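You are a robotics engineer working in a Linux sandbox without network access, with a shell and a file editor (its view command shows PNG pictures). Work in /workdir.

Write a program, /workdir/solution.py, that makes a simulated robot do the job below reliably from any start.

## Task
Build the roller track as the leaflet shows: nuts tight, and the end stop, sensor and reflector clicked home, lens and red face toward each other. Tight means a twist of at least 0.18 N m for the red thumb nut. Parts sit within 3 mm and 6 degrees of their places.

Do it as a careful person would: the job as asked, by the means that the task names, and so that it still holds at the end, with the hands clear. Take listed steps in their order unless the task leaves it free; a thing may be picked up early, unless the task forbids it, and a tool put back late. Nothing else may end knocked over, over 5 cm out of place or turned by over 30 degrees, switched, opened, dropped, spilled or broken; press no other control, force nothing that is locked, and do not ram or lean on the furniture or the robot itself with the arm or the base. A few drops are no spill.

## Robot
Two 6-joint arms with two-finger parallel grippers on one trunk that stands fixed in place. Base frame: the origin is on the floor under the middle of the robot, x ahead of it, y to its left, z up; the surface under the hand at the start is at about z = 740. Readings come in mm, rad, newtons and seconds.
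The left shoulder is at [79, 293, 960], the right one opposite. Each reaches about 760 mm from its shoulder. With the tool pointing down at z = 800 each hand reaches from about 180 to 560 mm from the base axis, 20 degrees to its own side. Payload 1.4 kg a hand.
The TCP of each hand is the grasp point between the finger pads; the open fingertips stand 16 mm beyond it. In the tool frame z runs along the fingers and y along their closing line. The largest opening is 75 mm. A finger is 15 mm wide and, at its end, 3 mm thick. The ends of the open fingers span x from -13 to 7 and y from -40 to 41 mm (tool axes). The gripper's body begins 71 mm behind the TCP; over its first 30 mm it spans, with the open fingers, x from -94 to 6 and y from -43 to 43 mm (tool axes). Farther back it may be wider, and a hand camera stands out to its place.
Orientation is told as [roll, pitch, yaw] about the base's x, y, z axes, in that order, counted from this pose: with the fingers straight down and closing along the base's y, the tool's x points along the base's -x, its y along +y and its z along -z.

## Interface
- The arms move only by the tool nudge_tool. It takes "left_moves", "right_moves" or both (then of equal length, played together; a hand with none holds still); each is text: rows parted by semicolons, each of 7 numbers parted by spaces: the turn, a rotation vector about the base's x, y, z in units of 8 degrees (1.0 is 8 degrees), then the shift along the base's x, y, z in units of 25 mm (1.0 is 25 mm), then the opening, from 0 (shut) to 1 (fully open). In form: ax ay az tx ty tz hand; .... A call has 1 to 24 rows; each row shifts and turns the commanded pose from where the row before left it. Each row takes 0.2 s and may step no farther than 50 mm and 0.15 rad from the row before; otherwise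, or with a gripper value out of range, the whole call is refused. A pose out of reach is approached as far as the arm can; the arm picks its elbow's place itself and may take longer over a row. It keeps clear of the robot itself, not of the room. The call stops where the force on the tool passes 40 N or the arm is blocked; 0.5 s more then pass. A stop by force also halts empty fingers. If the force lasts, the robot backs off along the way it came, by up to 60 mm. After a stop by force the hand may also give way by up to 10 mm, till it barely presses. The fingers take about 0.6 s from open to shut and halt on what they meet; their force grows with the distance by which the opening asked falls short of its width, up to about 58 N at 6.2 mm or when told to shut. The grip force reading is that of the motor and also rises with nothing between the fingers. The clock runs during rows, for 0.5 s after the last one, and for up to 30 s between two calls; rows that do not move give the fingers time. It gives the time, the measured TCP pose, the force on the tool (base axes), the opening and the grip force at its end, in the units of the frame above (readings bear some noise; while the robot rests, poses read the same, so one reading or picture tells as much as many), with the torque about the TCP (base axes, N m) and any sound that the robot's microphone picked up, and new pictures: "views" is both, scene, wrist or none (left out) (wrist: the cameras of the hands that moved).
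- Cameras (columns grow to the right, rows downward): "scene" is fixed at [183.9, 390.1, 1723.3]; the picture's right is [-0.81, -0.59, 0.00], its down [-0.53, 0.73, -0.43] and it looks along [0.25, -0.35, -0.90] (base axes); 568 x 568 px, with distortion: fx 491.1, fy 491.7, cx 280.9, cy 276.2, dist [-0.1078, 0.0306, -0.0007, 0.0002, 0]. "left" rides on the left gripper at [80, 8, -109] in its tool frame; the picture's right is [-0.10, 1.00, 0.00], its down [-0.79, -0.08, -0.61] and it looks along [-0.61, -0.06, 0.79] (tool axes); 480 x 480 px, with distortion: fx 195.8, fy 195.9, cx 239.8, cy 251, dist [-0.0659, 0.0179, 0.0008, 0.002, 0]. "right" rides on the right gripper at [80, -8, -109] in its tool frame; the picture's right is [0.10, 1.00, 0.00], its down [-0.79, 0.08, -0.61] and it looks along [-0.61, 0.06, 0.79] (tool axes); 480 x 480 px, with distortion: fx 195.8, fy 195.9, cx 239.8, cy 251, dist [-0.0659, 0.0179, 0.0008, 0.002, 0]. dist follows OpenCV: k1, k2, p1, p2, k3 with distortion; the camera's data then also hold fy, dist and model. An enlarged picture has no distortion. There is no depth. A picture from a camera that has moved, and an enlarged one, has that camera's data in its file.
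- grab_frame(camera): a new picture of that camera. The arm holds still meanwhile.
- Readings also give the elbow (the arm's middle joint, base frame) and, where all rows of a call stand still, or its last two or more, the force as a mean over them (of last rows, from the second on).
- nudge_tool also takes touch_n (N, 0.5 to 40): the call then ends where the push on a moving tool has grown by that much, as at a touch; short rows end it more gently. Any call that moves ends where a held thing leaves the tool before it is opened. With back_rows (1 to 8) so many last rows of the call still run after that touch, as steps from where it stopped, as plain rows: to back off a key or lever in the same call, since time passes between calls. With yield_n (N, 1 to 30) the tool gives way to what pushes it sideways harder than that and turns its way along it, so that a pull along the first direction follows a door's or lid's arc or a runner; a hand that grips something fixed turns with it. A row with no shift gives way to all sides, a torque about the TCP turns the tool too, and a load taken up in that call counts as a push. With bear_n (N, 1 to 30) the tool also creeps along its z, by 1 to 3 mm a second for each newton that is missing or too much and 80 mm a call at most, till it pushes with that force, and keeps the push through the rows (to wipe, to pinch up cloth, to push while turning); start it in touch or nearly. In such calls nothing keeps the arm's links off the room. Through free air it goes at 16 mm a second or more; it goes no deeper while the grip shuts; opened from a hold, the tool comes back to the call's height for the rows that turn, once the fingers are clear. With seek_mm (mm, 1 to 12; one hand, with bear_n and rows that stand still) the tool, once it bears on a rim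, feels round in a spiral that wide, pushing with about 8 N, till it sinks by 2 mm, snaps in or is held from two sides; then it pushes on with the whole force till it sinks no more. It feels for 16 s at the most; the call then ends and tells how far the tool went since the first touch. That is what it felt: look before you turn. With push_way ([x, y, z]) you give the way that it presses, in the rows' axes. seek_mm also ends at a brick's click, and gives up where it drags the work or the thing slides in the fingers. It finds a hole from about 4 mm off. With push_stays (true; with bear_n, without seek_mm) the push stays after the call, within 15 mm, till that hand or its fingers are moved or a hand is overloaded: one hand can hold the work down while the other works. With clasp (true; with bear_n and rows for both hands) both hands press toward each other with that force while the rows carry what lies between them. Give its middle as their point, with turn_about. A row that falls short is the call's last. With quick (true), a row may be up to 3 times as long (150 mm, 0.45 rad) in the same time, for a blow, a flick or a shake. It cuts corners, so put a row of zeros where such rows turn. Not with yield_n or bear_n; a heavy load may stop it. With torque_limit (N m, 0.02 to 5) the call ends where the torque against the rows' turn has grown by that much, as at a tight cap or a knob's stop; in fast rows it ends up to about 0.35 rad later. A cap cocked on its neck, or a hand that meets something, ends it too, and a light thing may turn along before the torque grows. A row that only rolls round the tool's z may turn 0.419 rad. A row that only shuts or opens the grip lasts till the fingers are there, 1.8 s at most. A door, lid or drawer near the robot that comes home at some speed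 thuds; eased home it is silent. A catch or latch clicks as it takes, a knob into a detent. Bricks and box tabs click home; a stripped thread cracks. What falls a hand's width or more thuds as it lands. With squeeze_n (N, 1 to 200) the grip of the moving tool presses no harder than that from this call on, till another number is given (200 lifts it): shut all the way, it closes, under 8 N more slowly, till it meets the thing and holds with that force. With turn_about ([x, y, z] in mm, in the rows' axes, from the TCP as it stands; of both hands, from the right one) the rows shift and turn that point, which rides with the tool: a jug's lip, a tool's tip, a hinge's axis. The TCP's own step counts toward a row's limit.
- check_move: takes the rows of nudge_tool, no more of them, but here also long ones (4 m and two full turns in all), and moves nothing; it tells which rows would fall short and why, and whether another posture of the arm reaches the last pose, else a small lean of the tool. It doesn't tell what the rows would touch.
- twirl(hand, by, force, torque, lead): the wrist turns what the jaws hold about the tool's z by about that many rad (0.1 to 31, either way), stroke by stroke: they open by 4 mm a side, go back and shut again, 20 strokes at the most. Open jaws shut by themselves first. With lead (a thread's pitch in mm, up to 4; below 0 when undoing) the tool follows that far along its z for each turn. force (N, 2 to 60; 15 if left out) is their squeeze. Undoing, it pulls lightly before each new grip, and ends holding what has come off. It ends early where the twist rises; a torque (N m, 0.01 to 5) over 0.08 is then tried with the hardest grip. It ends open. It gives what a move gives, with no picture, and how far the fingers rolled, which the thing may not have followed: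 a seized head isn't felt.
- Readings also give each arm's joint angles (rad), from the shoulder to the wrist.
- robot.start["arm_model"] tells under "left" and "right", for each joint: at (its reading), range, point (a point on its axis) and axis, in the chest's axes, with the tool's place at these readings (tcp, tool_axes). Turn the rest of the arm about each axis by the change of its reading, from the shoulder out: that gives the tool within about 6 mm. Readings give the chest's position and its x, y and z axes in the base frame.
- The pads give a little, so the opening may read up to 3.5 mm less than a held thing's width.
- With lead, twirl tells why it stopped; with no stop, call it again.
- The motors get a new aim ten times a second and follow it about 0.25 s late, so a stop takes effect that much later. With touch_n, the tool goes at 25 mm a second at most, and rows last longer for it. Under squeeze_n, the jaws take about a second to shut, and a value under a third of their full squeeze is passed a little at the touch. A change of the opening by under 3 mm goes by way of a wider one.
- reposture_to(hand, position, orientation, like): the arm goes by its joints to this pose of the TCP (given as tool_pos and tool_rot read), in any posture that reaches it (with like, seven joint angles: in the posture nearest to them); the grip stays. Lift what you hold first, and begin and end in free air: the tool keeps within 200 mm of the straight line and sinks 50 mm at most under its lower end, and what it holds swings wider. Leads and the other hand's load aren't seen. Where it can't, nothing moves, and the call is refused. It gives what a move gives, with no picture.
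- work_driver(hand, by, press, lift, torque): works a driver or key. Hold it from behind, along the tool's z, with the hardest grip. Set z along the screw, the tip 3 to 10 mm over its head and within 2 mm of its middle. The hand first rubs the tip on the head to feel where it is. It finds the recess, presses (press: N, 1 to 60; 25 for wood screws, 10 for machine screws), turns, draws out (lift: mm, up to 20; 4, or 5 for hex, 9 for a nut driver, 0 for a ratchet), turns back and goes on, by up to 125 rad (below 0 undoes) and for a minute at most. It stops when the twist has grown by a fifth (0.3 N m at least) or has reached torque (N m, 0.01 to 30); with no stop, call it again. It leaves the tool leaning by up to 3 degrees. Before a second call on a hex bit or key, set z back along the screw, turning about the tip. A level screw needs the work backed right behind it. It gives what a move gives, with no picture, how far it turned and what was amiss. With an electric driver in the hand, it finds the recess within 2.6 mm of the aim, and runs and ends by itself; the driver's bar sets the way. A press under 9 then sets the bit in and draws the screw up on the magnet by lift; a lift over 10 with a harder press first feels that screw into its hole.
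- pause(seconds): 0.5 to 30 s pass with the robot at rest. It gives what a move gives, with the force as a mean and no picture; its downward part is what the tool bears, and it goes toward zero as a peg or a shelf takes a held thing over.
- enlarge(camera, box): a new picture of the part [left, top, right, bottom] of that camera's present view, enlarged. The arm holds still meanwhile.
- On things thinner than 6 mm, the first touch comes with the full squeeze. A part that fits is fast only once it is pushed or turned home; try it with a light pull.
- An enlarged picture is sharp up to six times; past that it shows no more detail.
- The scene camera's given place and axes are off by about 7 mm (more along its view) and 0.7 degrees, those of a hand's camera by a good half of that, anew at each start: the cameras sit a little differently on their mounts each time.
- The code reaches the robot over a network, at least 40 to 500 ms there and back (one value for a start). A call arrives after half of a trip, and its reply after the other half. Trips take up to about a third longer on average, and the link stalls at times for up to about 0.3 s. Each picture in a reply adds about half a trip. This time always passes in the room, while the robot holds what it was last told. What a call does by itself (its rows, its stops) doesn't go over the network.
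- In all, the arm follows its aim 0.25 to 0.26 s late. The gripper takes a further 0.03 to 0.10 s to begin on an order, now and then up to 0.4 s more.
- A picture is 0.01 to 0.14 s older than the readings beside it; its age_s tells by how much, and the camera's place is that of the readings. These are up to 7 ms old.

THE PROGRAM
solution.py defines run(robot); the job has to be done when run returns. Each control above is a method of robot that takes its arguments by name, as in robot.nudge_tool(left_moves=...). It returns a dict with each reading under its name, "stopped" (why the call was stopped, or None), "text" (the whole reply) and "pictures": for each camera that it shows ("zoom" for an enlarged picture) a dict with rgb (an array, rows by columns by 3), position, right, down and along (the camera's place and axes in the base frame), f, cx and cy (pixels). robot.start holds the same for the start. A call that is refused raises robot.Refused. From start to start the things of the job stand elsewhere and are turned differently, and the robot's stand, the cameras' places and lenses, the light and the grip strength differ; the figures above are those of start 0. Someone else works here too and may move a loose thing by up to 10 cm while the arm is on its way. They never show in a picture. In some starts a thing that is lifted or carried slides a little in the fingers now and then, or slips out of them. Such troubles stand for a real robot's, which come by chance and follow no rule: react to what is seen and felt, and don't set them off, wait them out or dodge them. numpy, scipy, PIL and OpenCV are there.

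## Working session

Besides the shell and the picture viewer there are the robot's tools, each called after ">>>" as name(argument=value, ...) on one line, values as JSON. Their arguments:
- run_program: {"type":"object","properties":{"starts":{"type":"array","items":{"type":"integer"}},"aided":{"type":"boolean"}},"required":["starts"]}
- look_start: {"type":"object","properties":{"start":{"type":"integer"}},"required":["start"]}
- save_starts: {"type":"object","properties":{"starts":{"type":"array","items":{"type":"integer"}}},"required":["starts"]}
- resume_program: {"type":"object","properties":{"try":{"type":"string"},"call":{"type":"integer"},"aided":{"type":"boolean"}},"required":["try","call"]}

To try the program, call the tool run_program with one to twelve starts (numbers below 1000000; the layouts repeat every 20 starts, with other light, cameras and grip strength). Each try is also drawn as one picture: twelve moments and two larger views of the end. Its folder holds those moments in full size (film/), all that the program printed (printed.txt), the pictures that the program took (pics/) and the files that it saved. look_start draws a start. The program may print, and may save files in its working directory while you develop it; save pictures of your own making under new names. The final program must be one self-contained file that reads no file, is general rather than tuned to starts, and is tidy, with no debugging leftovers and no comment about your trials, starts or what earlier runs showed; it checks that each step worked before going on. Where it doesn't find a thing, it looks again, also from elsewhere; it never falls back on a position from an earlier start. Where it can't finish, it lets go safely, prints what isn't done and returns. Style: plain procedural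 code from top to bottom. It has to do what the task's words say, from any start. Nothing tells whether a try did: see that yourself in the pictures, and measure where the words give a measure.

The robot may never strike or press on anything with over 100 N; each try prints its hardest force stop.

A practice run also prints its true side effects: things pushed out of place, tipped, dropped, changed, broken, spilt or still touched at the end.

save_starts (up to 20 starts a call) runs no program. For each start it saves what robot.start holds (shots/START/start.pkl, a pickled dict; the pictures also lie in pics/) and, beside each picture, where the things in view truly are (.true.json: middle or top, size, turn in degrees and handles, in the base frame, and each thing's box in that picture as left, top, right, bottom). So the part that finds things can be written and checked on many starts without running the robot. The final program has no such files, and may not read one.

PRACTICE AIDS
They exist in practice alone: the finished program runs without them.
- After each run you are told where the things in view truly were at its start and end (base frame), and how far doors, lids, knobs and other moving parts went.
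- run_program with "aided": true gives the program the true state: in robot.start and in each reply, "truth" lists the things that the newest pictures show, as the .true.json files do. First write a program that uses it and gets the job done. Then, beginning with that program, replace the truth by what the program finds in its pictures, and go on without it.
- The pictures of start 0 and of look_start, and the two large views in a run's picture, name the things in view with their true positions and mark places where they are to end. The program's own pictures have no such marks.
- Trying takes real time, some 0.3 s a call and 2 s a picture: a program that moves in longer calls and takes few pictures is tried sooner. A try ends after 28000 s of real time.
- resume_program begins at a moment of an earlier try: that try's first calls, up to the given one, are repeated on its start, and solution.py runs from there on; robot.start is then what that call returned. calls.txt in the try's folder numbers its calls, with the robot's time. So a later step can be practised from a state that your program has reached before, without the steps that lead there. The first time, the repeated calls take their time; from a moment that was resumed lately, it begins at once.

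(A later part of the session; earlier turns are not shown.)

```bash
cd /workdir && cat src/g_survey.py
```

```text
# ---------------------------------------------------------------- finding things

MAP_X, MAP_Y, MAP_CELL = np.arange(240, 1000, 2.5), np.arange(-760, 760, 2.5), 2.5
SURVEY = ((372, 270, 1075, 0, 20, 0), (400, 190, 980, -40, 5, -25), (450, 170, 920, -5, 30, -50), (350, 180, 930, -25, 30, 25),
          (480, 290, 960, -25, 0, -70), (460, 380, 980, -10, 25, 30), (380, 440, 990, 5, 15, -15))


# For each kind: the colours and the height of its top, that top's size, and the turns to try.
KINDS = {'plate': ((GREY,), 12, (339, 215), (0, 180)),
         'holder': ((WOOD,), 6, (190, 70), (0, 180)),
         'cradle': ((WOOD, ORANGE, GREY), 20, (256, 124), (0, 180)),
         'rail': ((BLUE,), 22, (280, 18), (0,)),
         'strip': ((YELLOW,), 8, (280, 17), (0,)),
         'nut': ((RED,), 10, (24, 24), (0,)),
         'steel': ((GREY,), 9, (104, 16), (0,)),
         'orange': ((ORANGE,), 9, (104, 18), (0,)),
         'stop': ((BLACK,), 50, (50, 10), (0,)),
         'reflector': ((BLACK, RED), 66, (23, 12), (0, 180)),
         'sensor': ((YELLOW,), 66, (22, 22), (0, 30, 60))}
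ROLLERS, POSTS = ('steel', 'orange'), ('stop', 'sensor', 'reflector')
MODELS = {'plate': plate_model(), 'holder': holder_model(), 'cradle': cradle_model(), 'rail': rail_model(),
          'strip': strip_model(), 'nut': nut_model(), 'sensor': sensor_model(), 'stop': stop_model(),
          'reflector': reflector_model(), 'steel': roller_model(GREY), 'orange': roller_model(ORANGE)}
STANDS = ('plate', 'holder', 'cradle')
LOOSE = ('rail 1', 'rail 2', 'strip 1', 'strip 2', 'sensor', 'nut 1', 'nut 2', 'nut 3', 'nut 4')


def kind_of(name):
    return name.split()[0]


def riders(name):
    return [thing for thing in things() if frames[thing]['parent'] == name]


def hit_mask(view, bodies):
    """A coarse mask of the pixels that show these bodies."""
    grid = np.stack(np.meshgrid(*(np.arange(2, size, 5) for size in view['size'])), -1)
    hits = cast_rays(rays(view, grid).reshape(-1, 3), bodies)[3].reshape(grid.shape[:2]) >= 0
    return cv2.resize(hits.astype(np.uint8), tuple(view['size'].tolist()))


def unhidden(view):
    """A mask of the pixels that no arm hides."""
    if 'unhidden' not in view:
        view['unhidden'] = 1 - cv2.dilate(hit_mask(view, view['bodies']), np.ones((11, 11)))
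    return view['unhidden']


def covered(view, pieces):
    """A mask of the pixels within the outlines of pieces, each of which is a frame and points of it."""
    mask = np.zeros(view['light'].shape, np.uint8)
    for name, points in pieces:
        pixels = pixels_of(view, name, points)
        if len(pixels):
            outline = cv2.convexHull(np.round(pixels).astype(np.int32))
            cv2.fillConvexPoly(mask, outline, 1)
            cv2.polylines(mask, [outline], True, 1, 5)
    return mask


def evidence(view, colours):
    """A map of how much a view shows these colours, and a mask of where no arm or known thing accounts for them."""
    maps, pieces = {colour: view['maps'][colour] for colour in colours}, []
    for thing in things():
        model, stand = frames[thing]['model'], frames[thing]['parent']
        if thing == 'plate':
            pieces += [(thing, solid['corners']) for solid in model['solids'][1:]]
        elif model['colours'] & set(colours) and (stand not in ('cradle', 'holder') or frames[stand]['model']):
            pieces.append((thing, model['points'][::3]))
    if GREY in colours and 'plate' in things():    # on the plate, steel shows by its shading alone
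        points = MODELS['plate']['points']
        plate = covered(view, [('plate', points[points[:, 2] == PLATE_TOP])])
        shading = ramp(cv2.morphologyEx(view['light'], cv2.MORPH_GRADIENT, np.ones((5, 5))), 0.06, 0.15)
        table = hit_mask(view, [(frames['table']['model'], relative('table', view['frame']))])
        bars = covered(view, [(bar, frames[bar]['model']['points'][::3]) for bar in things('rail') + things('strip')])
        bare = table & 1 - plate
        wood = covered(view, [('cradle', MODELS['cradle']['points'][::3])] * ('cradle' in things()))
        paper = cv2.morphologyEx(bare & 1 - wood & (view['maps'][GREEN] < 0.5), cv2.MORPH_OPEN, np.ones((25, 25)))
        maps[GREY] = maps[GREY] * (cv2.erode(bare & 1 - paper, np.ones((7, 7))) + shading * cv2.erode(plate & 1 - bars, np.ones((15, 15))))
    return np.max(list(maps.values()), axis=0).astype(np.float32), (unhidden(view) * (1 - covered(view, pieces))).astype(np.float32)


def top_view(views, colours, height):
    """A map of how much the views agree to see these colours at a height above the table."""
    cells = np.stack([*np.meshgrid(MAP_X[::4], MAP_Y[::4], indexing='ij'), np.zeros((len(MAP_X) // 4, len(MAP_Y) // 4))], -1)
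    cells += (1.5 * MAP_CELL, 1.5 * MAP_CELL, where('table')[2, 3] + height)
    total, weights = 0, 0
    for view in views:
        camera = where(view['frame'])
        seen = apply(inverse(camera), cells)
        pixels = project(view, seen)
        usable = inside(view, pixels, 2) & (seen[..., 2] > 0.4 * np.linalg.norm(seen, axis=2))
        sharpness = ((camera[2, 3] - cells[..., 2]) / (seen ** 2).sum(2) * 300) ** 2
        weight = cv2.erode(usable.astype(np.uint8), np.ones((3, 3))) * np.minimum(sharpness, 0.6)
        weight, pixels = (cv2.resize(a.astype(np.float32), None, fx=4, fy=4) for a in (weight, pixels))
        shown, open_to_view = evidence(view, colours)
        weight = weight * lookup(open_to_view, pixels)
        total = total + weight * lookup(shown, pixels)
        weights = weights + weight
    return total / (weights + 0.02)


def map_cells(T, length, width):
    """The cells of the map within a rectangle round the pose T."""
    x, y = MAP_X[:, None] - T[0, 3], MAP_Y[None] - T[1, 3]
    return (np.abs(x * T[0, 0] + y * T[1, 0]) < length / 2) & (np.abs(x * T[0, 1] + y * T[1, 1]) < width / 2)


def best_rectangle(image, length, width, rim):
    """The score and pose of the rectangle that is fullest inside and emptiest round its rim."""
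    best = 0.0, np.eye(4)
    half = int(np.hypot(length / 2 + rim, width / 2 + rim) / MAP_CELL) + 1
    x, y = MAP_CELL * np.mgrid[-half:half + 1, -half:half + 1]
    for yaw in np.arange(0, 180, 3 if length > 5 * width else 6 if length > width else 180):
        c, s = rot_z(yaw)[:2, 0]
        outside = np.maximum(np.abs(x * c + y * s) - length / 2, np.abs(y * c - x * s) - width / 2)
        core, ring = ramp(outside, 1.5, -1.5), (outside > 2) & (outside < rim)
        score = cv2.filter2D(image, -1, (core / core.sum() - ring / ring.sum()).astype(np.float32), borderType=cv2.BORDER_CONSTANT)
        i, j = np.unravel_index(score.argmax(), score.shape)
        if score[i, j] > best[0]:
            best = score[i, j], shift(MAP_X[i], MAP_Y[j]) @ rot_z(yaw)
    return best


def best_views(views, name, count, points=None):
    """Those views that show a thing, or these points of a frame, largest."""
    points, sizes = (frames[name]['model']['points'] if points is None else points)[::5], []
    for view in views:
        pixels = pixels_of(view, name, points)
        pixels = pixels[inside(view, pixels)]
        shown = lookup(unhidden(view), pixels[None]).sum() / len(points) if len(pixels) else 0
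        eye = where(view['frame'])[:3, 3] - apply(where(name), points).mean(0)
        sizes.append(shown * eye[2] / (eye @ eye))
    return [views[k] for k in np.argsort(sizes)[::-1][:count] if sizes[k] > max(sizes) / count]


def agreement(views, names, marks=0.0):
    """How much of the things' outlines their best views confirm; holes and marks count by the weight marks."""
    fits = [try_fit(view, name) for name in names for view in best_views(views, name, 3)]
    found = np.array([mark for fit in fits for mark in fit['marks']])
    share = sum(fit['share'] * fit['count'] for fit in fits) / (5 + sum(fit['count'] for fit in fits))
    return share + marks * (found - 0.5).sum() / (len(found) + 5)


def lay(name, pose):
    """Enters a thing as lying on the table, roughly at this pose."""
    put(name, 'table', pose, LYING, MODELS[kind_of(name)])
    if name == 'plate':
        doubt(name, (15, 15, 0, 0, 0, 0.06))
        if not on_the_table(apply(where(name), (0, -107.5, 0)), 38):
            frames[name]['model'] = plate_model(HAND)
    if name == 'sensor':
        doubt(name, (0, 0, 3, 0, 0, 0.2))
    if name == 'holder' and 'stop' not in frames:
        put('stop', name, shift(65, 0, 6) @ rot_z(90), (0.5, 0.5, 0.3, 0.02, 0.02, 0.02), MODELS['stop'])
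        put('reflector', name, shift(-70, 0, 6) @ rot_z(-90), (0.5, 0.5, 0.3, 0.02, 0.02, 0.04), MODELS['reflector'])


def find(name, views, near=None):
    """Looks for a thing on the table, anywhere or near a place, and measures it in the views."""
    colours, height, (length, width), turns = KINDS[kind_of(name)]
    if name in frames:
        frames[name]['model'] = None
    image = top_view(views, colours, height)
    if near is not None:
        image *= map_cells(near, length + 260, length + 260)
    note('map', name, image)
    for _ in range(3):
        score, pose = best_rectangle(image, length, width, 8 + width / 6)
        if score < 0.15:
            break
        pose, scores = shift(0, 0, height * (kind_of(name) in ROLLERS)) @ pose, []
        for turn in turns:
            lay(name, pose @ rot_z(turn))
            scores.append(agreement(views, [name] + riders(name)))
        note('candidate', name, score, pose, scores)
        if max(scores) > 0.5:
            lay(name, pose @ rot_z(turns[np.argmax(scores)]))
            for thing in [name] + riders(name):
                for view in best_views(views, thing, 14 if thing == 'plate' else 6):
                    measure(view, thing, view['frame'])
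            return True
        frames[name]['model'] = None
        image *= ~map_cells(pose, length, width + 10)
    return False


def on_the_table(points, margin):
    """Which of these points are over the table, and so far from its edges."""
    planes = frames['table']['model']['solids'][0]['planes']
    sides = planes[np.abs(planes[:, 2]) < 0.5]
    return (apply(inverse(where('table')), points) @ sides[:, :3].T + sides[:, 3]).max(-1) < -margin


def float_of(points):
    """How high the lowest of these points (or of each set of them) in the table's frame is above table or plate."""
    on_plate = np.all(np.abs(apply(relative('table', 'plate'), points)[..., :2]) < (165, 103), axis=-1)
    return (points[..., 2] - PLATE_TOP * on_plate).min(-1)


def poses_within(views, name, seed):
    """Poses of a thing round a seed, lying any way, that keep it within its colours in all these views; the best first."""
    model, (_, height, (length, _), _) = MODELS[kind_of(name)], KINDS[kind_of(name)]
    middle = height * UP * (kind_of(name) not in ROLLERS)
    points = model['points'][::len(model['points']) // 40] - middle
    points = np.vstack([points, points[::2] / 2])
    radii = np.sqrt(np.mean(points ** 2, axis=0) @ (1 - np.eye(3)))
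    cameras, outsides = [relative('table', view['frame']) for view in views], []
    for view in views:
        shown, open_to_view = evidence(view, model['colours'] - {MARK})
        mask = (shown * open_to_view > 0.5).astype(np.uint8)
        outside = cv2.distanceTransform(1 - mask, cv2.DIST_L2, 3) - cv2.distanceTransform(mask, cv2.DIST_L2, 3)
        outsides.append(np.sqrt(np.maximum(np.where(open_to_view, outside, np.minimum(outside, 2)), -2) + 4))

    def misfit(turns, places):
        placed = np.einsum('nij,pj->npi', turns, points) + places[:, None]
        outside = [lookup(image, project(view, apply(T, placed))).mean(1) for view, image, T in zip(views, outsides, cameras)]
        lowest = float_of(placed)
        return np.mean(outside, axis=0) + 0.05 * np.maximum(-lowest, 0) + 0.003 * lowest - 0.6 * np.abs(turns[:, 2]).max(1) ** 2

    random, count = np.random.default_rng(0), 80 if length > 100 else 200
    rolled = [(seed @ rot_x(roll))[:3, :3] for roll in np.linspace(0, 360, count)]
    turns = np.array(rolled) if length > 100 else Rotation.from_quat(random.normal(size=(count, 4))).as_matrix()
    places, misfits = np.tile(seed[:3, 3], (count, 1)), np.full(count, np.inf)
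    for step in np.geomspace(6, 0.4, 400):
        twists = random.normal(0, np.minimum(step / radii, 0.15), (count, 3))
        tried = turns @ Rotation.from_rotvec(twists).as_matrix(), random.normal(places, step)
        scores = misfit(*tried)
        better = scores < misfits
        turns[better], places[better], misfits[better] = tried[0][better], tried[1][better], scores[better]
    poses = np.tile(np.eye(4), (count, 1, 1))
    poses[:, :3, :3], poses[:, :3, 3] = turns, places - turns @ middle
    return [most_upright(name, pose) for pose in poses[np.argsort(misfits)]]


def most_upright(name, pose):
    """Of the poses in which a thing looks the same, the one that is nearest to upright."""
    if kind_of(name) in ROLLERS:
        return pose @ spin(0, np.arctan2(-pose[2, 1], pose[2, 2]))
    if kind_of(name) == 'nut':
        return pose @ spin(2, np.arctan2(pose[2, 1], pose[2, 0]) - np.pi / 2)
    if kind_of(name) in ('strip', 'stop') and pose[2, 2] < 0:
        return pose @ shift(0, 0, MODELS[kind_of(name)]['solids'][0]['corners'][:, 2].max()) @ rot_x(180)
    return pose


def supposing(name, pose, views):
    """How likely a thing lies near this pose, and the pose that the views give it then; the belief stays as it was."""
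    model = MODELS[kind_of(name)]
    for _ in range(2):
        kept = [(entry, dict(entry)) for entry in (*frames.values(), *arms.values(), session)]
        session['cov'] = session['cov'].copy()
        put(name, 'table', pose, TUMBLED, model)
        for view in views:
            fit = try_fit(view, name)
            absorb(relative_slopes(name, view['frame']), fit['information'], fit['pull'])
        score, pose = agreement(views, [name], 0.25), frames[name]['pose']
        for entry, before in kept:
            entry.update(before)
    lowest = float_of(apply(pose, model['points']))
    score -= 0.2 * (name in POSTS and pose[2, 2] < -0.7)
    return score - 0.2 * ramp(lowest, -1.5, -6) - 0.08 * ramp(lowest, 1.5, 5) + 0.06 * ramp(pose[2, 2], 0.9, 1), pose


def place_found(name, pose):
    """Enters a part as lying flat on the table, or else as resting on whatever is nearest of table, plate and stands."""
    pose, model = most_upright(name, pose), MODELS[kind_of(name)]
    level = 9 * (kind_of(name) in ROLLERS)
    if pose[2, 2] > 0.98 and abs(pose[2, 3] - level) < 3 and apply(pose, model['points'])[:, 2].max() < model['points'][:, 2].max() + level + 4:
        lay(name, shift(*pose[:2, 3], level) @ rot_z(yaw_of(pose)))
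        return
    put(name, 'table', pose, TUMBLED, model)
    for stand in ('plate', 'cradle') if kind_of(name) == 'steel' else ():
        if np.all(np.abs(relative(name, stand)[:2, 3]) < np.array(KINDS[stand][2]) / 2):
            tie(name, stand)


def free_notches(name, stand):
    """The poses of a roller in those notches of the cradle, or of the rails on the plate, that hold no other one."""
    xs, height = (CRADLE_NOTCHES, CRADLE_HEIGHT) if stand == 'cradle' else (NOTCHES, ROLLER_HEIGHT)
    taken = np.array([where(thing)[:3, 3] for thing in things() if kind_of(thing) in ROLLERS and thing != name])
    poses = [where(stand) @ shift(x, 0, height) @ rot_z(90) for x in xs]
    return [pose for pose in poses if np.linalg.norm(taken - pose[:3, 3], axis=1).min() > 15]


def find_tumbled(name, views, near=None):
    """Looks for a part that may lie any way up and on top of other things, and measures it in the views."""
    colours, _, (length, width), _ = KINDS[kind_of(name)]
    frames[name]['model'], guesses = None, [(0.5, None, None)]
    cells = np.stack(np.meshgrid(MAP_X, MAP_Y, [TABLE], indexing='ij'), -1)[:, :, 0]
    area = on_the_table(cells, 0) * (1.0 if near is None else ramp(np.linalg.norm(cells - near[:3, 3], axis=2), length + 300, length / 2 + 60))
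    images = {height: top_view(views, colours, height) for height in (8, 20, 32, 46, 62, 80)}
    for pose in free_notches(name, 'cradle') + free_notches(name, 'plate') if kind_of(name) in ROLLERS else ():
        best = best_views(views, 'table', 4, apply(inverse(where('table')) @ pose, MODELS[kind_of(name)]['points']))
        guesses.append((*supposing(name, inverse(where('table')) @ pose, best), best))
        note('notch', name, pose[:3, 3], guesses[-1][0], len(best))
    for _ in range(3):
        seeds = [(*best_rectangle(image * area, length, width, 8 + width / 6), height) for height, image in images.items()]
        fullness, seed, height = max(seeds, key=lambda seed: seed[0])
        if fullness < 0.15 or max(guess[0] for guess in guesses) > 0.8:
            break
        area = area * ~map_cells(seed, length + 20, width + 20)
        best, tried = best_views(views, 'table', 4, apply(seed, MODELS[kind_of(name)]['points'])), []
        for pose in poses_within(best, name, shift(0, 0, height) @ seed) if len(best) > 1 else ():
            if len(tried) < 7 and all(pose[2, :3] @ T[2, :3] < 0.9 for T in tried):
                tried.append(pose)
                guesses.append((*supposing(name, pose, best), best))
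                note('guess', name, fullness, height, pose[:3, 3], pose[2, :3], guesses[-1][0], guesses[-1][1][:3, 3], guesses[-1][1][2, :3])
        if tried and kind_of(name) == 'steel' and tried[0][2, 2] > 0.85:    # among grey things its edges tell little
            guesses.append((0.35 + 0.35 * fullness, tried[0], best))
    _, pose, best = max(guesses, key=lambda guess: guess[0])
    if pose is not None:
        place_found(name, pose)
        for view in best:
            measure(view, name, view['frame'], ())
    return pose is not None


def find_rollers(views):
    """Tells the rollers in the cradle by their colour."""
    orange = top_view(views, (ORANGE,), 22)
    poses = [shift(x, 0, CRADLE_HEIGHT) @ rot_z(90) for x in CRADLE_NOTCHES]
    order = np.argsort([-orange[map_cells(where('cradle') @ pose, 80, 10)].mean() for pose in poses])
    names = ['orange 1', 'orange 2'] + [f'steel {k}' for k in range(1, 6)]
    for name, notch in zip(names, order):
        put(name, 'cradle', poses[notch], (0.6, 2, 0.2, 0.003, 0.001, 0.01), MODELS[kind_of(name)])
    for name in names:
        for view in best_views(views, name, 2):
            measure(view, name, view['frame'])


def find_table(views):
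    green = cv2.morphologyEx((top_view(views, (GREEN,), 0) > 0.6).astype(np.uint8), cv2.MORPH_OPEN, np.ones((7, 7)))
    outline = max(cv2.findContours(green, cv2.RETR_EXTERNAL, cv2.CHAIN_APPROX_SIMPLE)[0], key=cv2.contourArea)
    frames['table']['model'] = table_model(cv2.boxPoints(cv2.minAreaRect(outline))[:, ::-1] * MAP_CELL + (MAP_X[0], MAP_Y[0]))


def survey(hands=HANDS, aside=0):
    """Views of the whole table."""
    views = []
    for x, y, z, heading, pitch, roll in SURVEY:
        follow({hand: route(hand, tool_pose((x - aside, (y + aside) * SIDE[hand], z), heading * SIDE[hand], pitch + aside / 3,
                                            roll * SIDE[hand])) for hand in hands})
        views += [snap(hand) for hand in hands]
    return views


def overview(target):
    """Views of a place from several sides."""
    hand, poses = viewpoints(target, 3)
    views = []
    for pose in poses:
        travel(hand, pose)
        views.append(snap(hand))
        for stand in [stand for stand in STANDS if stand in things()]:
            measure(views[-1], stand)
    return views


def find_again(name):
    """Looks for a thing at its last place, round there or where it fell, and over the whole table.  Tells whether it has moved."""
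    near, seek = session['lost'].setdefault(name, where(name)), find if name in STANDS else find_tumbled
    views = overview(np.r_[near[:2, 3], TABLE + 15])
    moved = name not in things() or sum(bool(measure(view, name, view['frame'], ())) for view in views) < 2
    if moved:
        session['faced'].discard(name)
        if not (seek(name, views, near) or seek(name, survey()) and seek(name, overview(where(name)[:3, 3]), where(name))):
            raise Trouble(f'the {name} is lost')
    del session['lost'][name]
    note('FOUND', name, moved, where(name)[:3, 3], where(name)[2, :3])
    return moved


def find_everything():
    for aside in (0, 30):
        views = survey(HANDS, aside)
        for view in views[:4]:
            measure_fingers(view)
        if 'plate' in things() or find('plate', views):
            find_table(views)
            for name in ('holder', 'cradle') + LOOSE:
                if name not in things() and find(name, views) and name == 'cradle':
                    find_rollers(views)
        missing = [name for name in STANDS + LOOSE if name not in things()]
        if not missing:
            return
    raise Trouble('not found: ' + ', '.join(missing))
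```

```bash
cd /workdir && cat src/h_plan.py
```

```text
# ---------------------------------------------------------------- planning grips and places

def clearance(model, points):
    """About the least distance from the points to a model; below zero inside it."""
    least = 1e3
    for solid in model['solids']:
        near = points[((points - solid['centre']) ** 2).sum(1) < (solid['reach'] + 45) ** 2]
        if len(near) and 'planes' in solid:
            least = min(least, (near @ solid['planes'][:, :3].T + solid['planes'][:, 3]).max(1).min())
        elif len(near):
            along = (near - solid['centre']) @ solid['axis']
            out = np.linalg.norm(near - solid['centre'] - along[:, None] * solid['axis'], axis=1)
            least = min(least, np.maximum(np.abs(along) - solid['half'], out - solid['radius']).min())
    return least


def room(model, T, but=()):
    """How near a model at the pose T comes to each thing round it."""
    points, gaps = apply(T, model['points'][::4]), {}
    for name in things():
        if name not in but:
            pose, shape = where(name), frames[name]['model']
            theirs = apply(pose, shape['points'][::4])
            if np.all(theirs.min(0) < points.max(0) + 45) and np.all(theirs.max(0) > points.min(0) - 45):
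                gaps[name] = min(clearance(shape, apply(inverse(pose), points)), clearance(model, apply(inverse(T), theirs)))
    return gaps


def hand_room(T, opening, but, lift=90):
    """How near the hand comes to each thing on its way down to the tool pose T; what tips easily counts as nearer."""
    model = gripper_model(opening)
    gaps = {'table': apply(T, model['points'])[:, 2].min() - where('table')[2, 3]}
    for height in np.arange(0, lift + 1, 30):
        for name, distance in room(model, out_of(T, height), but).items():
            gaps[name] = min(distance - 10 * (name in POSTS), gaps.get(name, 1e3))
    return gaps


def make_grip(point, turn, pitch, back, width, final=False, cost=0.0, spare=6):
    """A way to hold a thing at a point of it, which lies by back beyond the TCP."""
    pose = shift(*point) @ rot_z(turn) @ rot_y(-pitch) @ TOOL_DOWN @ shift(0, 0, -back)
    return {'taken': pose, 'held': pose, 'pitch': pitch, 'width': width, 'opening': width + 2 * spare,
            'loose': width + 2 * spare, 'final': final, 'cost': cost + (pitch / 50) ** 2}


def bar_grips(height, back, offset):
    """Across a rail or strip; the final ones leave a hole in sight of the hand's camera."""
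    grips = [make_grip((-offset * way, 0, height), 90 - 90 * way, pitch, back, 16, True) for way in (1, -1) for pitch in range(0, 41, 10)]
    return grips + [make_grip((x, 0, height), turn, pitch, back, 16, cost=0.5 + abs(x) / 40)
                    for x in (0, 30, -30, 60, -60) for turn in (0, 180) for pitch in (0, 15, 30, 40, 50)]


def tooth_grips(teeth, pitches, back=13, cost=1.0):
    """With the fingers in the notches on both sides of a rail's tooth."""
    return [make_grip((x, 0, 32), turn, pitch, back, 25.8, cost=cost + abs(x) / 40, spare=1.3)
            for x in teeth for turn in both(90) for pitch in pitches]


def rail_grips():
    """Rails that are too far to take across are fetched by a tooth, the farthest by its near half."""
    teeth = NOTCHES[1:] - 16
    return bar_grips(22, 6, 30) + tooth_grips(teeth, (*range(0, 61, 5), 63, 66)) + tooth_grips(teeth, (64, 67, 70), 18, 3)


def strip_grips():
    """A strip that is just too far is taken with the hand leaning a little; it turns flat to the pads."""
    grips = bar_grips(8, 12, 48)
    bases = [grip for grip in grips if grip['final'] and grip['pitch'] <= 20]
    bases += [make_grip((x, 0, 8), turn, pitch, 12, 16, cost=2) for x in (0, 90, -90) for turn in (0, 180) for pitch in (0, 15)]
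    for grip, lean in product(bases, (-13, -7, 7, 13)):
        held = shift(0, 0, abs(lean) / 9) @ grip['held']
        grips.append({**grip, 'held': held, 'taken': shift(0, 0, 8) @ rot_x(lean) @ shift(0, 0, -8) @ held, 'opening': 25,
                      'cost': grip['cost'] + abs(lean) / 4})
    return grips


def nut_grips():
    return [make_grip((0, 0, 9.5), turn, pitch, 11, 25.4, pitch <= 30) for turn in range(0, 360, 15) for pitch in (0, 15, 30, 40, 47, 52)]


def roller_grips():
    """A roller is round, so the hand may lean aside by more when it sets it down than when it takes it."""
    grips = [make_grip((0, 0, 0), turn, pitch, back, 18, True, (back - 7) / 3, 3.5)
             for turn in (0, 180) for pitch in (0, 10, 20, 30) for back in (7, 11)]
    return [{**grip, 'taken': rot_x(before) @ grip['held'], 'held': rot_x(after) @ grip['held'], 'loose': 22.5,
             'cost': grip['cost'] + (before / 25) ** 2 + (after / 30) ** 2}
            for grip in grips for before in (0, 15, -15) for after in range(-30, 31, 10)]


def post_grips(point, widths, skews=(0,)):
    """Round the head of a standing thing, whose widths across the ways of closing are given; it turns flat to the pads."""
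    grips = [make_grip(point, turn, pitch, 6, width, pitch <= 30, spare=7) for turn, width in widths.items()
             for pitch in (0, 10, 20, 30, 45, 55, 65, 72)]
    return [{**grip, 'taken': rot_z(skew) @ grip['held'], 'opening': grip['opening'] + abs(skew) / 4, 'cost': grip['cost'] + abs(skew) / 10}
            for grip in grips for skew in skews]


GRIPS = {'rail': rail_grips(), 'strip': strip_grips(), 'nut': nut_grips(), 'steel': roller_grips(), 'orange': roller_grips(),
         'sensor': post_grips((0, 0, 66), {0: 20, 180: 20, 90: 22.8, -90: 22.8}, (0, 15, -15, 30, -30)),
         'reflector': post_grips((0.5, 0, 68), {0: 22.8, 180: 22.8, 90: 10.7, -90: 10.7}),
         'stop': post_grips((0, 0, 48), {0: 8, 180: 8})}


def side_grips(middle, back, width, spare):
    """Across a rail or strip that lies on its side; middle is the height of its middle when upright."""
    grips = [make_grip((x, 0, 1), turn, pitch, back, width, cost=abs(x) / 40, spare=spare)
             for x in (16, -16, 48, -48) for turn in (0, 180) for pitch in (0, 15, 30, 40)]
    return [{**grip, 'taken': T @ grip['taken'], 'held': T @ grip['held']}
            for grip in grips for T in (shift(0, 0, middle) @ rot_x(roll) for roll in both(90))]


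def slant_grips(point, widths, pitches, backs):
    """From the side or from below, and only as deep as the table allows."""
    return [{**make_grip(point, turn, pitch, back, width), 'cost': back / 4 - 2}
            for turn, width in widths.items() for pitch in pitches for back in backs]


# For things that have fallen over: further grips, tilts from which they drop upright, and tilts halfway to upright.
SLANTS = [sign * pitch for sign in (1, -1) for pitch in (42, 50, 58, 66, 78, 90, 105)]
ODD_GRIPS = {'rail': tooth_grips((-48, -16, 16, 48), (-55, -50, -45, -40, -30, -15, 55, 60, 66), 14) + side_grips(17, 11, 34, 6),
             'strip': side_grips(6, 13, 12, 3), 'steel': [], 'orange': [],
             'nut': slant_grips((0, 0, 9), {90: 25.4, -90: 25.4}, range(-180, 180, 6), (11, 14.5)),
             'sensor': slant_grips((0, 0, 66), {0: 20, 180: 20, 90: 22.8, -90: 22.8}, SLANTS, (11,)),
             'reflector': slant_grips((0.5, 0, 68), {0: 22.8, 180: 22.8, 90: 10.7, -90: 10.7}, SLANTS, (11, 15.5)),
             'stop': slant_grips((0, 0, 46), {90: 50, -90: 50}, SLANTS, (11, 16.5)) + slant_grips((0, 0, 46), {0: 8, 180: 8}, SLANTS, (8,))}
ODD_GRIPS['rail'] += [{**grip, 'taken': T @ grip['taken'], 'held': T @ grip['held']}
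                      for grip in bar_grips(22, 6, 30) for T in [shift(0, 0, RAIL_HEIGHT) @ rot_x(180)] if not grip['final']]
ODD_GRIPS['nut'] += [{**grip, 'taken': rot_z(turn) @ grip['held']}
                     for grip in ODD_GRIPS['nut'] if 130 < abs(grip['pitch']) < 145 for turn in range(20, 180, 20)]
LEANING = {'rail': 12, 'strip': 38, 'nut': 20}
HALFWAY = {'rail': (90, 125), 'strip': (90,), 'nut': (98,), 'stop': (90,), 'sensor': (90,), 'reflector': (90,)}
RAKE_GRIPS = [make_grip((-100 * way, 0, 8), 90 - 90 * way, pitch, 12, 16) for way in (1, -1) for pitch in range(10, 51, 5)]


def hand_height(tools, opening):
    """How high the hand's lowest corner is over the table, at a tool pose or each of a stack."""
    corners = np.vstack([solid['corners'] for solid in gripper_model(opening)['solids']])
    return (tools[..., 2, :3] @ corners.T).min(-1) + tools[..., 2, 3] - where('table')[2, 3]


def hold_costs(hand, poses, grips, how, lift=25):
    """For each pose of a thing and each grip, how awkward it is to have the thing 'taken' or 'held' there and above."""
    tools = np.array(poses)[:, None] @ np.array([grip[how] for grip in grips])
    costs = np.maximum(strain(hand, tools), strain(hand, shift(0, 0, lift) @ tools)) + [grip['cost'] / 2 for grip in grips]
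    for k, grip in enumerate(grips):
        costs[hand_height(tools[:, k], grip['opening' if how == 'taken' else 'loose']) <= 0.5, k] = np.inf
    return costs


def holdable(name, pose, grip, how):
    return min(hand_room(pose @ grip[how], grip['opening' if how == 'taken' else 'loose'], [name]).values()) > 0.5


def holds(name, poses, grips, how, lift, most):
    """Ways to hold a thing at any of these poses, as (cost, hand, grip): the best first, and at most so many of a pitch."""
    options = []
    for hand in HANDS:
        costs = hold_costs(hand, poses, grips, how, lift)
        options += [(costs[:, k].min(), hand, grip, poses[costs[:, k].argmin()]) for k, grip in enumerate(grips)]
    found = []
    for cost, hand, grip, pose in sorted(options, key=lambda option: option[0]):
        alike = sum(option[1] == hand and option[2]['pitch'] == grip['pitch'] for option in found)
        if cost < np.inf and alike < most and holdable(name, pose, grip, how):
            found.append((cost, hand, grip))
    return found


def blocking(name, grips):
    """The loose things that are in the way of the best grip on a thing."""
    costs = np.min([hold_costs(hand, [where(name)], grips, 'taken')[0] for hand in HANDS], axis=0)
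    for k in np.argsort(costs)[:np.isfinite(costs).sum()]:
        met = [thing for thing, distance in hand_room(where(name) @ grips[k]['taken'], grips[k]['opening'], [name]).items() if distance <= 0.5]
        if met and movable(met):
            return met
    return []


def has_fallen(name):
    return kind_of(name) not in ROLLERS and bool(where(name)[2, 2] < 0.9)


def final_grips(name):
    return [grip for grip in GRIPS[kind_of(name)] if grip['final']]


def direct_plan(name, endings, pose, limit):
    """The hand and grip that take a thing from this pose straight to one of the endings, or None."""
    firsts = np.array([hold_costs(hand, [pose], [grip], 'taken')[0, 0] for _, hand, grip in endings])
    for k in np.argsort(firsts + [2 * ending[0] for ending in endings]):
        if firsts[k] < limit and holdable(name, pose, endings[k][2], 'taken'):
            return endings[k][1:]
    return None


def lowest_of(name, pose):
    return apply(pose, MODELS[kind_of(name)]['points'])[:, 2].min()


def aloft(name, pose):
    """Whether a thing at this pose is up on the plate or on what is built there."""
    return lowest_of(name, pose) > where('table')[2, 3] + 6


def on_plate(name):
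    return np.all(np.abs(apply(relative(name, 'plate'), frames[name]['model']['points'])[:, :2]) < (165, 103), axis=1).any()


def resting(name, tilts):
    """A thing's poses on the table with these tilts to either side; upright if there are none."""
    axes = (rot_x, rot_y) if name in ('sensor', 'reflector') else (rot_x,)
    poses = [axis(sign * tilt) for tilt in tilts for axis in axes for sign in (1, -1)] or [np.eye(4)]
    return [shift(0, 0, where('table')[2, 3] - lowest_of(name, pose) + 2 * (0.1 < abs(pose[2, 2]) < 0.99)) @ pose for pose in poses]


def spots(name, tilts):
    """Poses in which a thing might be set down: upright, or else with one of these tilts."""
    if kind_of(name) in ROLLERS:
        return np.array([pose @ rot_z(turn) for pose in free_notches(name, 'cradle') for turn in (0, 180)])
    turns, rests = range(0, 360, 15), resting(name, tilts)
    poses = [shift(x, y) @ T for T in [rot_z(turn) @ rest for turn in turns for rest in rests]
             for x in range(310, 680, 20) for y in range(-560, 561, 10 * len(rests) + 10)]
    if kind_of(name) == 'rail':
        poses += [where('plate') @ shift(-5, y, PLATE_TOP - where('table')[2, 3]) @ rot_z(turn) @ rest
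                  for y in (0, 15, -15, -30) for turn in (0, 180) for rest in rests]
    strips = [thing for thing in session['fitted'] if kind_of(thing) == 'strip']
    if kind_of(name) == 'nut' and len(strips) == 2 and not has_fallen(name):
        poses += [where(strip) @ shift(x, 0, STRIP_HEIGHT) @ rot_z(turn) for strip in strips for x in range(-80, 81, 20) for turn in turns]
    return np.array(poses)


def free_spot(name, pose, keep_out):
    """Whether a thing can lie at this pose, well clear of others and of the spaces keep_out."""
    model = frames[name]['model']
    if any(clearance(space, apply(pose, model['points'][::4])) < 30 for space in keep_out):
        return False
    if aloft(name, pose):
        return min(room(model, shift(0, 0, 20) @ pose, [name]).values(), default=1e3) > 12
    return on_the_table(apply(pose, model['points'][::4]), 20).all() and min(room(model, pose, [name]).values(), default=1e3) > 22


def best_spot(name, beginnings, endings, keep_out=(), tilts=()):
    """The hand, grip and spot to set a thing down with one of the beginnings, so that one of the endings, if any, can take it up."""
    poses, tested = spots(name, tilts), {}
    firsts, seconds = (np.array([cost + hold_costs(hand, poses, [grip], how)[:, 0] for cost, hand, grip in options] or [np.zeros(len(poses))])
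                       for options, how in ((beginnings, 'held'), (endings, 'taken')))
    totals = firsts.min(0) + seconds.min(0) + np.linalg.norm(poses[:, :3, 3] - where(name)[:3, 3], axis=1) / 400
    for k in np.argsort(totals)[:np.isfinite(totals).sum()]:
        key = (*poses[k, :3, 3], 0 if kind_of(name) == 'nut' else round(yaw_of(poses[k])) % 180, *poses[k, :2, 2].round(1))
        if key not in tested:
            tested[key] = free_spot(name, poses[k], keep_out)
        _, hand, grip = beginnings[firsts[:, k].argmin()]
        if tested[key] and holdable(name, poses[k], grip, 'held'):
            if not endings or holdable(name, poses[k], endings[seconds[:, k].argmin()][2], 'taken'):
                return hand, grip, poses[k]
    return None


def any_grip(grips):
    return [(0, hand, grip) for hand in HANDS for grip in grips]


def parking(name, beginnings, endings=(), keep_out=()):
    """A hand, grip and spot for a thing: where the endings can take it, or else upright anywhere, or else nearer to upright."""
    kind, anywhere = kind_of(name), any_grip(final_grips(name))
    plan = endings and best_spot(name, beginnings, endings, keep_out) or best_spot(name, beginnings, anywhere, keep_out)
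    if plan or not has_fallen(name):
        return plan
    leaning = [LEANING[kind]] if kind in LEANING else []
    samples = spots(name, leaning)[::7]
    righting = [(0, hand, grip) for _, hand, grip in any_grip(ODD_GRIPS[kind]) if np.array_equal(grip['taken'], grip['held'])
                and np.mean(hold_costs(hand, samples, [grip], 'held') < np.inf) > 0.005]
    return (leaning and best_spot(name, beginnings, (), keep_out, leaning)
            or best_spot(name, beginnings, righting, keep_out, HALFWAY[kind][:1])
            or where(name)[2, 2] < -0.5 and best_spot(name, beginnings, (), keep_out, HALFWAY[kind][-1:]))


def lookouts(hand, tool, bodies, targets):
    """Poses of the other hand from which its camera sees the targets across the view of this hand's camera, the best first."""
    eyes, poses = camera_poses(other(hand), targets.mean(0), (22, 28, 34, 42, 50, 62), (280, 330, 380, 440))
    scores = 0
    for target in targets:
        shown = [cast_rays(unit(eyes - point), [(model, shift(*-point) @ T) for model, T in bodies])[3] < 0
                 for point in target + np.array([(0, 0, -8), (0, 0, -4), (15, 0, 0), (-15, 0, 0), (0, 15, 0), (0, -15, 0)])]
        across = np.linalg.norm(np.cross(unit(eyes - target), unit(apply(tool, (80, 0, -109)) - target)), axis=1)
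        scores = scores + np.sqrt(np.mean(shown, axis=0) * 300 / np.linalg.norm(eyes - target, axis=1)) * across / len(targets)
    return poses[np.argsort(0.08 * strain(other(hand), poses) - scores)]


def space_over(points, margin=0):
    """A model, in the base frame, of the space over the outline of these points."""
    model, outline = new_model(), points[ConvexHull(points[:, :2]).vertices, :2]
    outline += margin * unit(outline - outline.mean(0))
    add_hull(model, [(x, y, TABLE + z) for x, y in outline for z in (-20, 100)], GREY)
    return {**model, 'points': points}


def swept(name, goal, margin=0):
    """The space that a thing passes through as it slides to the pose goal."""
    return space_over(np.vstack([apply(T, frames[name]['model']['points']) for T in (where(name), goal)]), margin)


def movable(names):
    return all(name in LOOSE and name not in session['fitted'] for name in names)


def hindering(tool, name):
    """What shut fingertips at a thing would meet besides it."""
    return [thing for thing, distance in hand_room(tool, 0, [name], 30).items() if distance < (0.5 if thing == 'table' else 4)]


def drag_plans(name):
    """Ways to draw a far strip or rail nearer with shut fingertips, the best first, as (hand, tool pose, way).

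    It is hooked from behind; an upright rail is pressed on its top, and has to go aslant lest it tips.
    A strip on its side is pressed on its top so that it does tip."""
    pose, plans = where(name), []
    points = apply(pose, frames[name]['model']['points'])
    middle = (points.min(0) + points.max(0)) / 2
    for hand in HANDS:
        inward, across = toward_shoulder(hand, pose), unit(np.cross(UP, pose[:3, 0]))
        across *= np.sign(across @ inward)
        ways, back, tip = [across], across, middle - (np.ptp(points @ across) / 2 + 5) * across
        if kind_of(name) == 'rail' and not has_fallen(name):
            ways, back, tip = [unit(across + 1.7 * sign * pose[:3, 0]) for sign in (1, -1)], inward, apply(pose, (12, 0, RAIL_HEIGHT + 2)) - 4 * across
        if kind_of(name) == 'strip' and has_fallen(name):
            tip = np.r_[middle[:2], points[:, 2].max() + 2]
        for roll in both(90):
            tools = [tool_pose(tip, np.degrees(np.arctan2(-back[1], -back[0])), pitch, roll) @ shift(0, 0, -16) for pitch in range(8, 72, 3)]
            costs = strain(hand, np.array(tools)) + (np.arange(8, 72, 3) / 50) ** 2
            usable = [k for k in np.nonzero(costs < np.inf)[0][:7] if movable(hindering(tools[k], name))]
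            for k in {*usable[:1], *sorted(usable, key=lambda k: costs[k])[:1]}:
                plans += [(costs[k] - 2 * way @ inward, hand, tools[k], way) for way in ways]
    return [plan[1:] for plan in sorted(plans, key=lambda plan: plan[0])]


def too_far(nut):
    return not has_fallen(nut) and min(hold_costs(hand, [where(nut)], GRIPS['nut'], 'taken').min() for hand in HANDS) > 2.3


def rake_plans(name, stick):
    """Ways to draw a far nut nearer with the end of a strip, the best first.

    Each is a cost, a hand, its grip, the strip's pose, the stroke, and the things that are in the way."""
    plans, found = [], []
    for hand, heading, side, grip, length in product(HANDS, range(0, 360, 6), (1, -1), RAKE_GRIPS, (45, 80)):
        far_end = -np.sign(grip['held'][0, 3])
        pose = shift(*where(name)[:3, 3]) @ rot_z(heading) @ shift(-108 * far_end, -27 * side, 3)
        stroke = length * side * pose[:3, 1]
        gain = stroke @ toward_shoulder(hand, where(name))
        if gain > 0.45 * length and reach_of(hand, (pose @ grip['held'])[:3, 3]) < 700:
            cost = hold_costs(hand, [pose, shift(*stroke) @ pose], [grip], 'held').max()
            plans += [(cost - gain / 20, hand, grip, pose, stroke)] * bool(cost < np.inf)
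    for cost, hand, grip, pose, stroke in sorted(plans, key=lambda plan: plan[0]):
        gaps = [room(MODELS['strip'], shift(*k * stroke) @ pose, [name, stick]) for k in (0, 0.5, 1)]
        gaps += [hand_room(shift(*k * stroke) @ pose @ grip['held'], 16, [stick], 0) for k in (0, 1)]
        gaps += [{thing: distance - 15 for thing, distance in room(MODELS['nut'], shift(*stroke) @ where(name), [name, stick]).items()}]
        met = sorted({thing for near in gaps for thing, distance in near.items() if distance < 5 and thing != 'table'})
        if movable(met) and not any(kind_of(thing) == 'nut' and too_far(thing) for thing in met):
            found.append((cost + 5 * len(met), hand, grip, pose, stroke, met))
    return sorted(found, key=lambda plan: plan[0])
```

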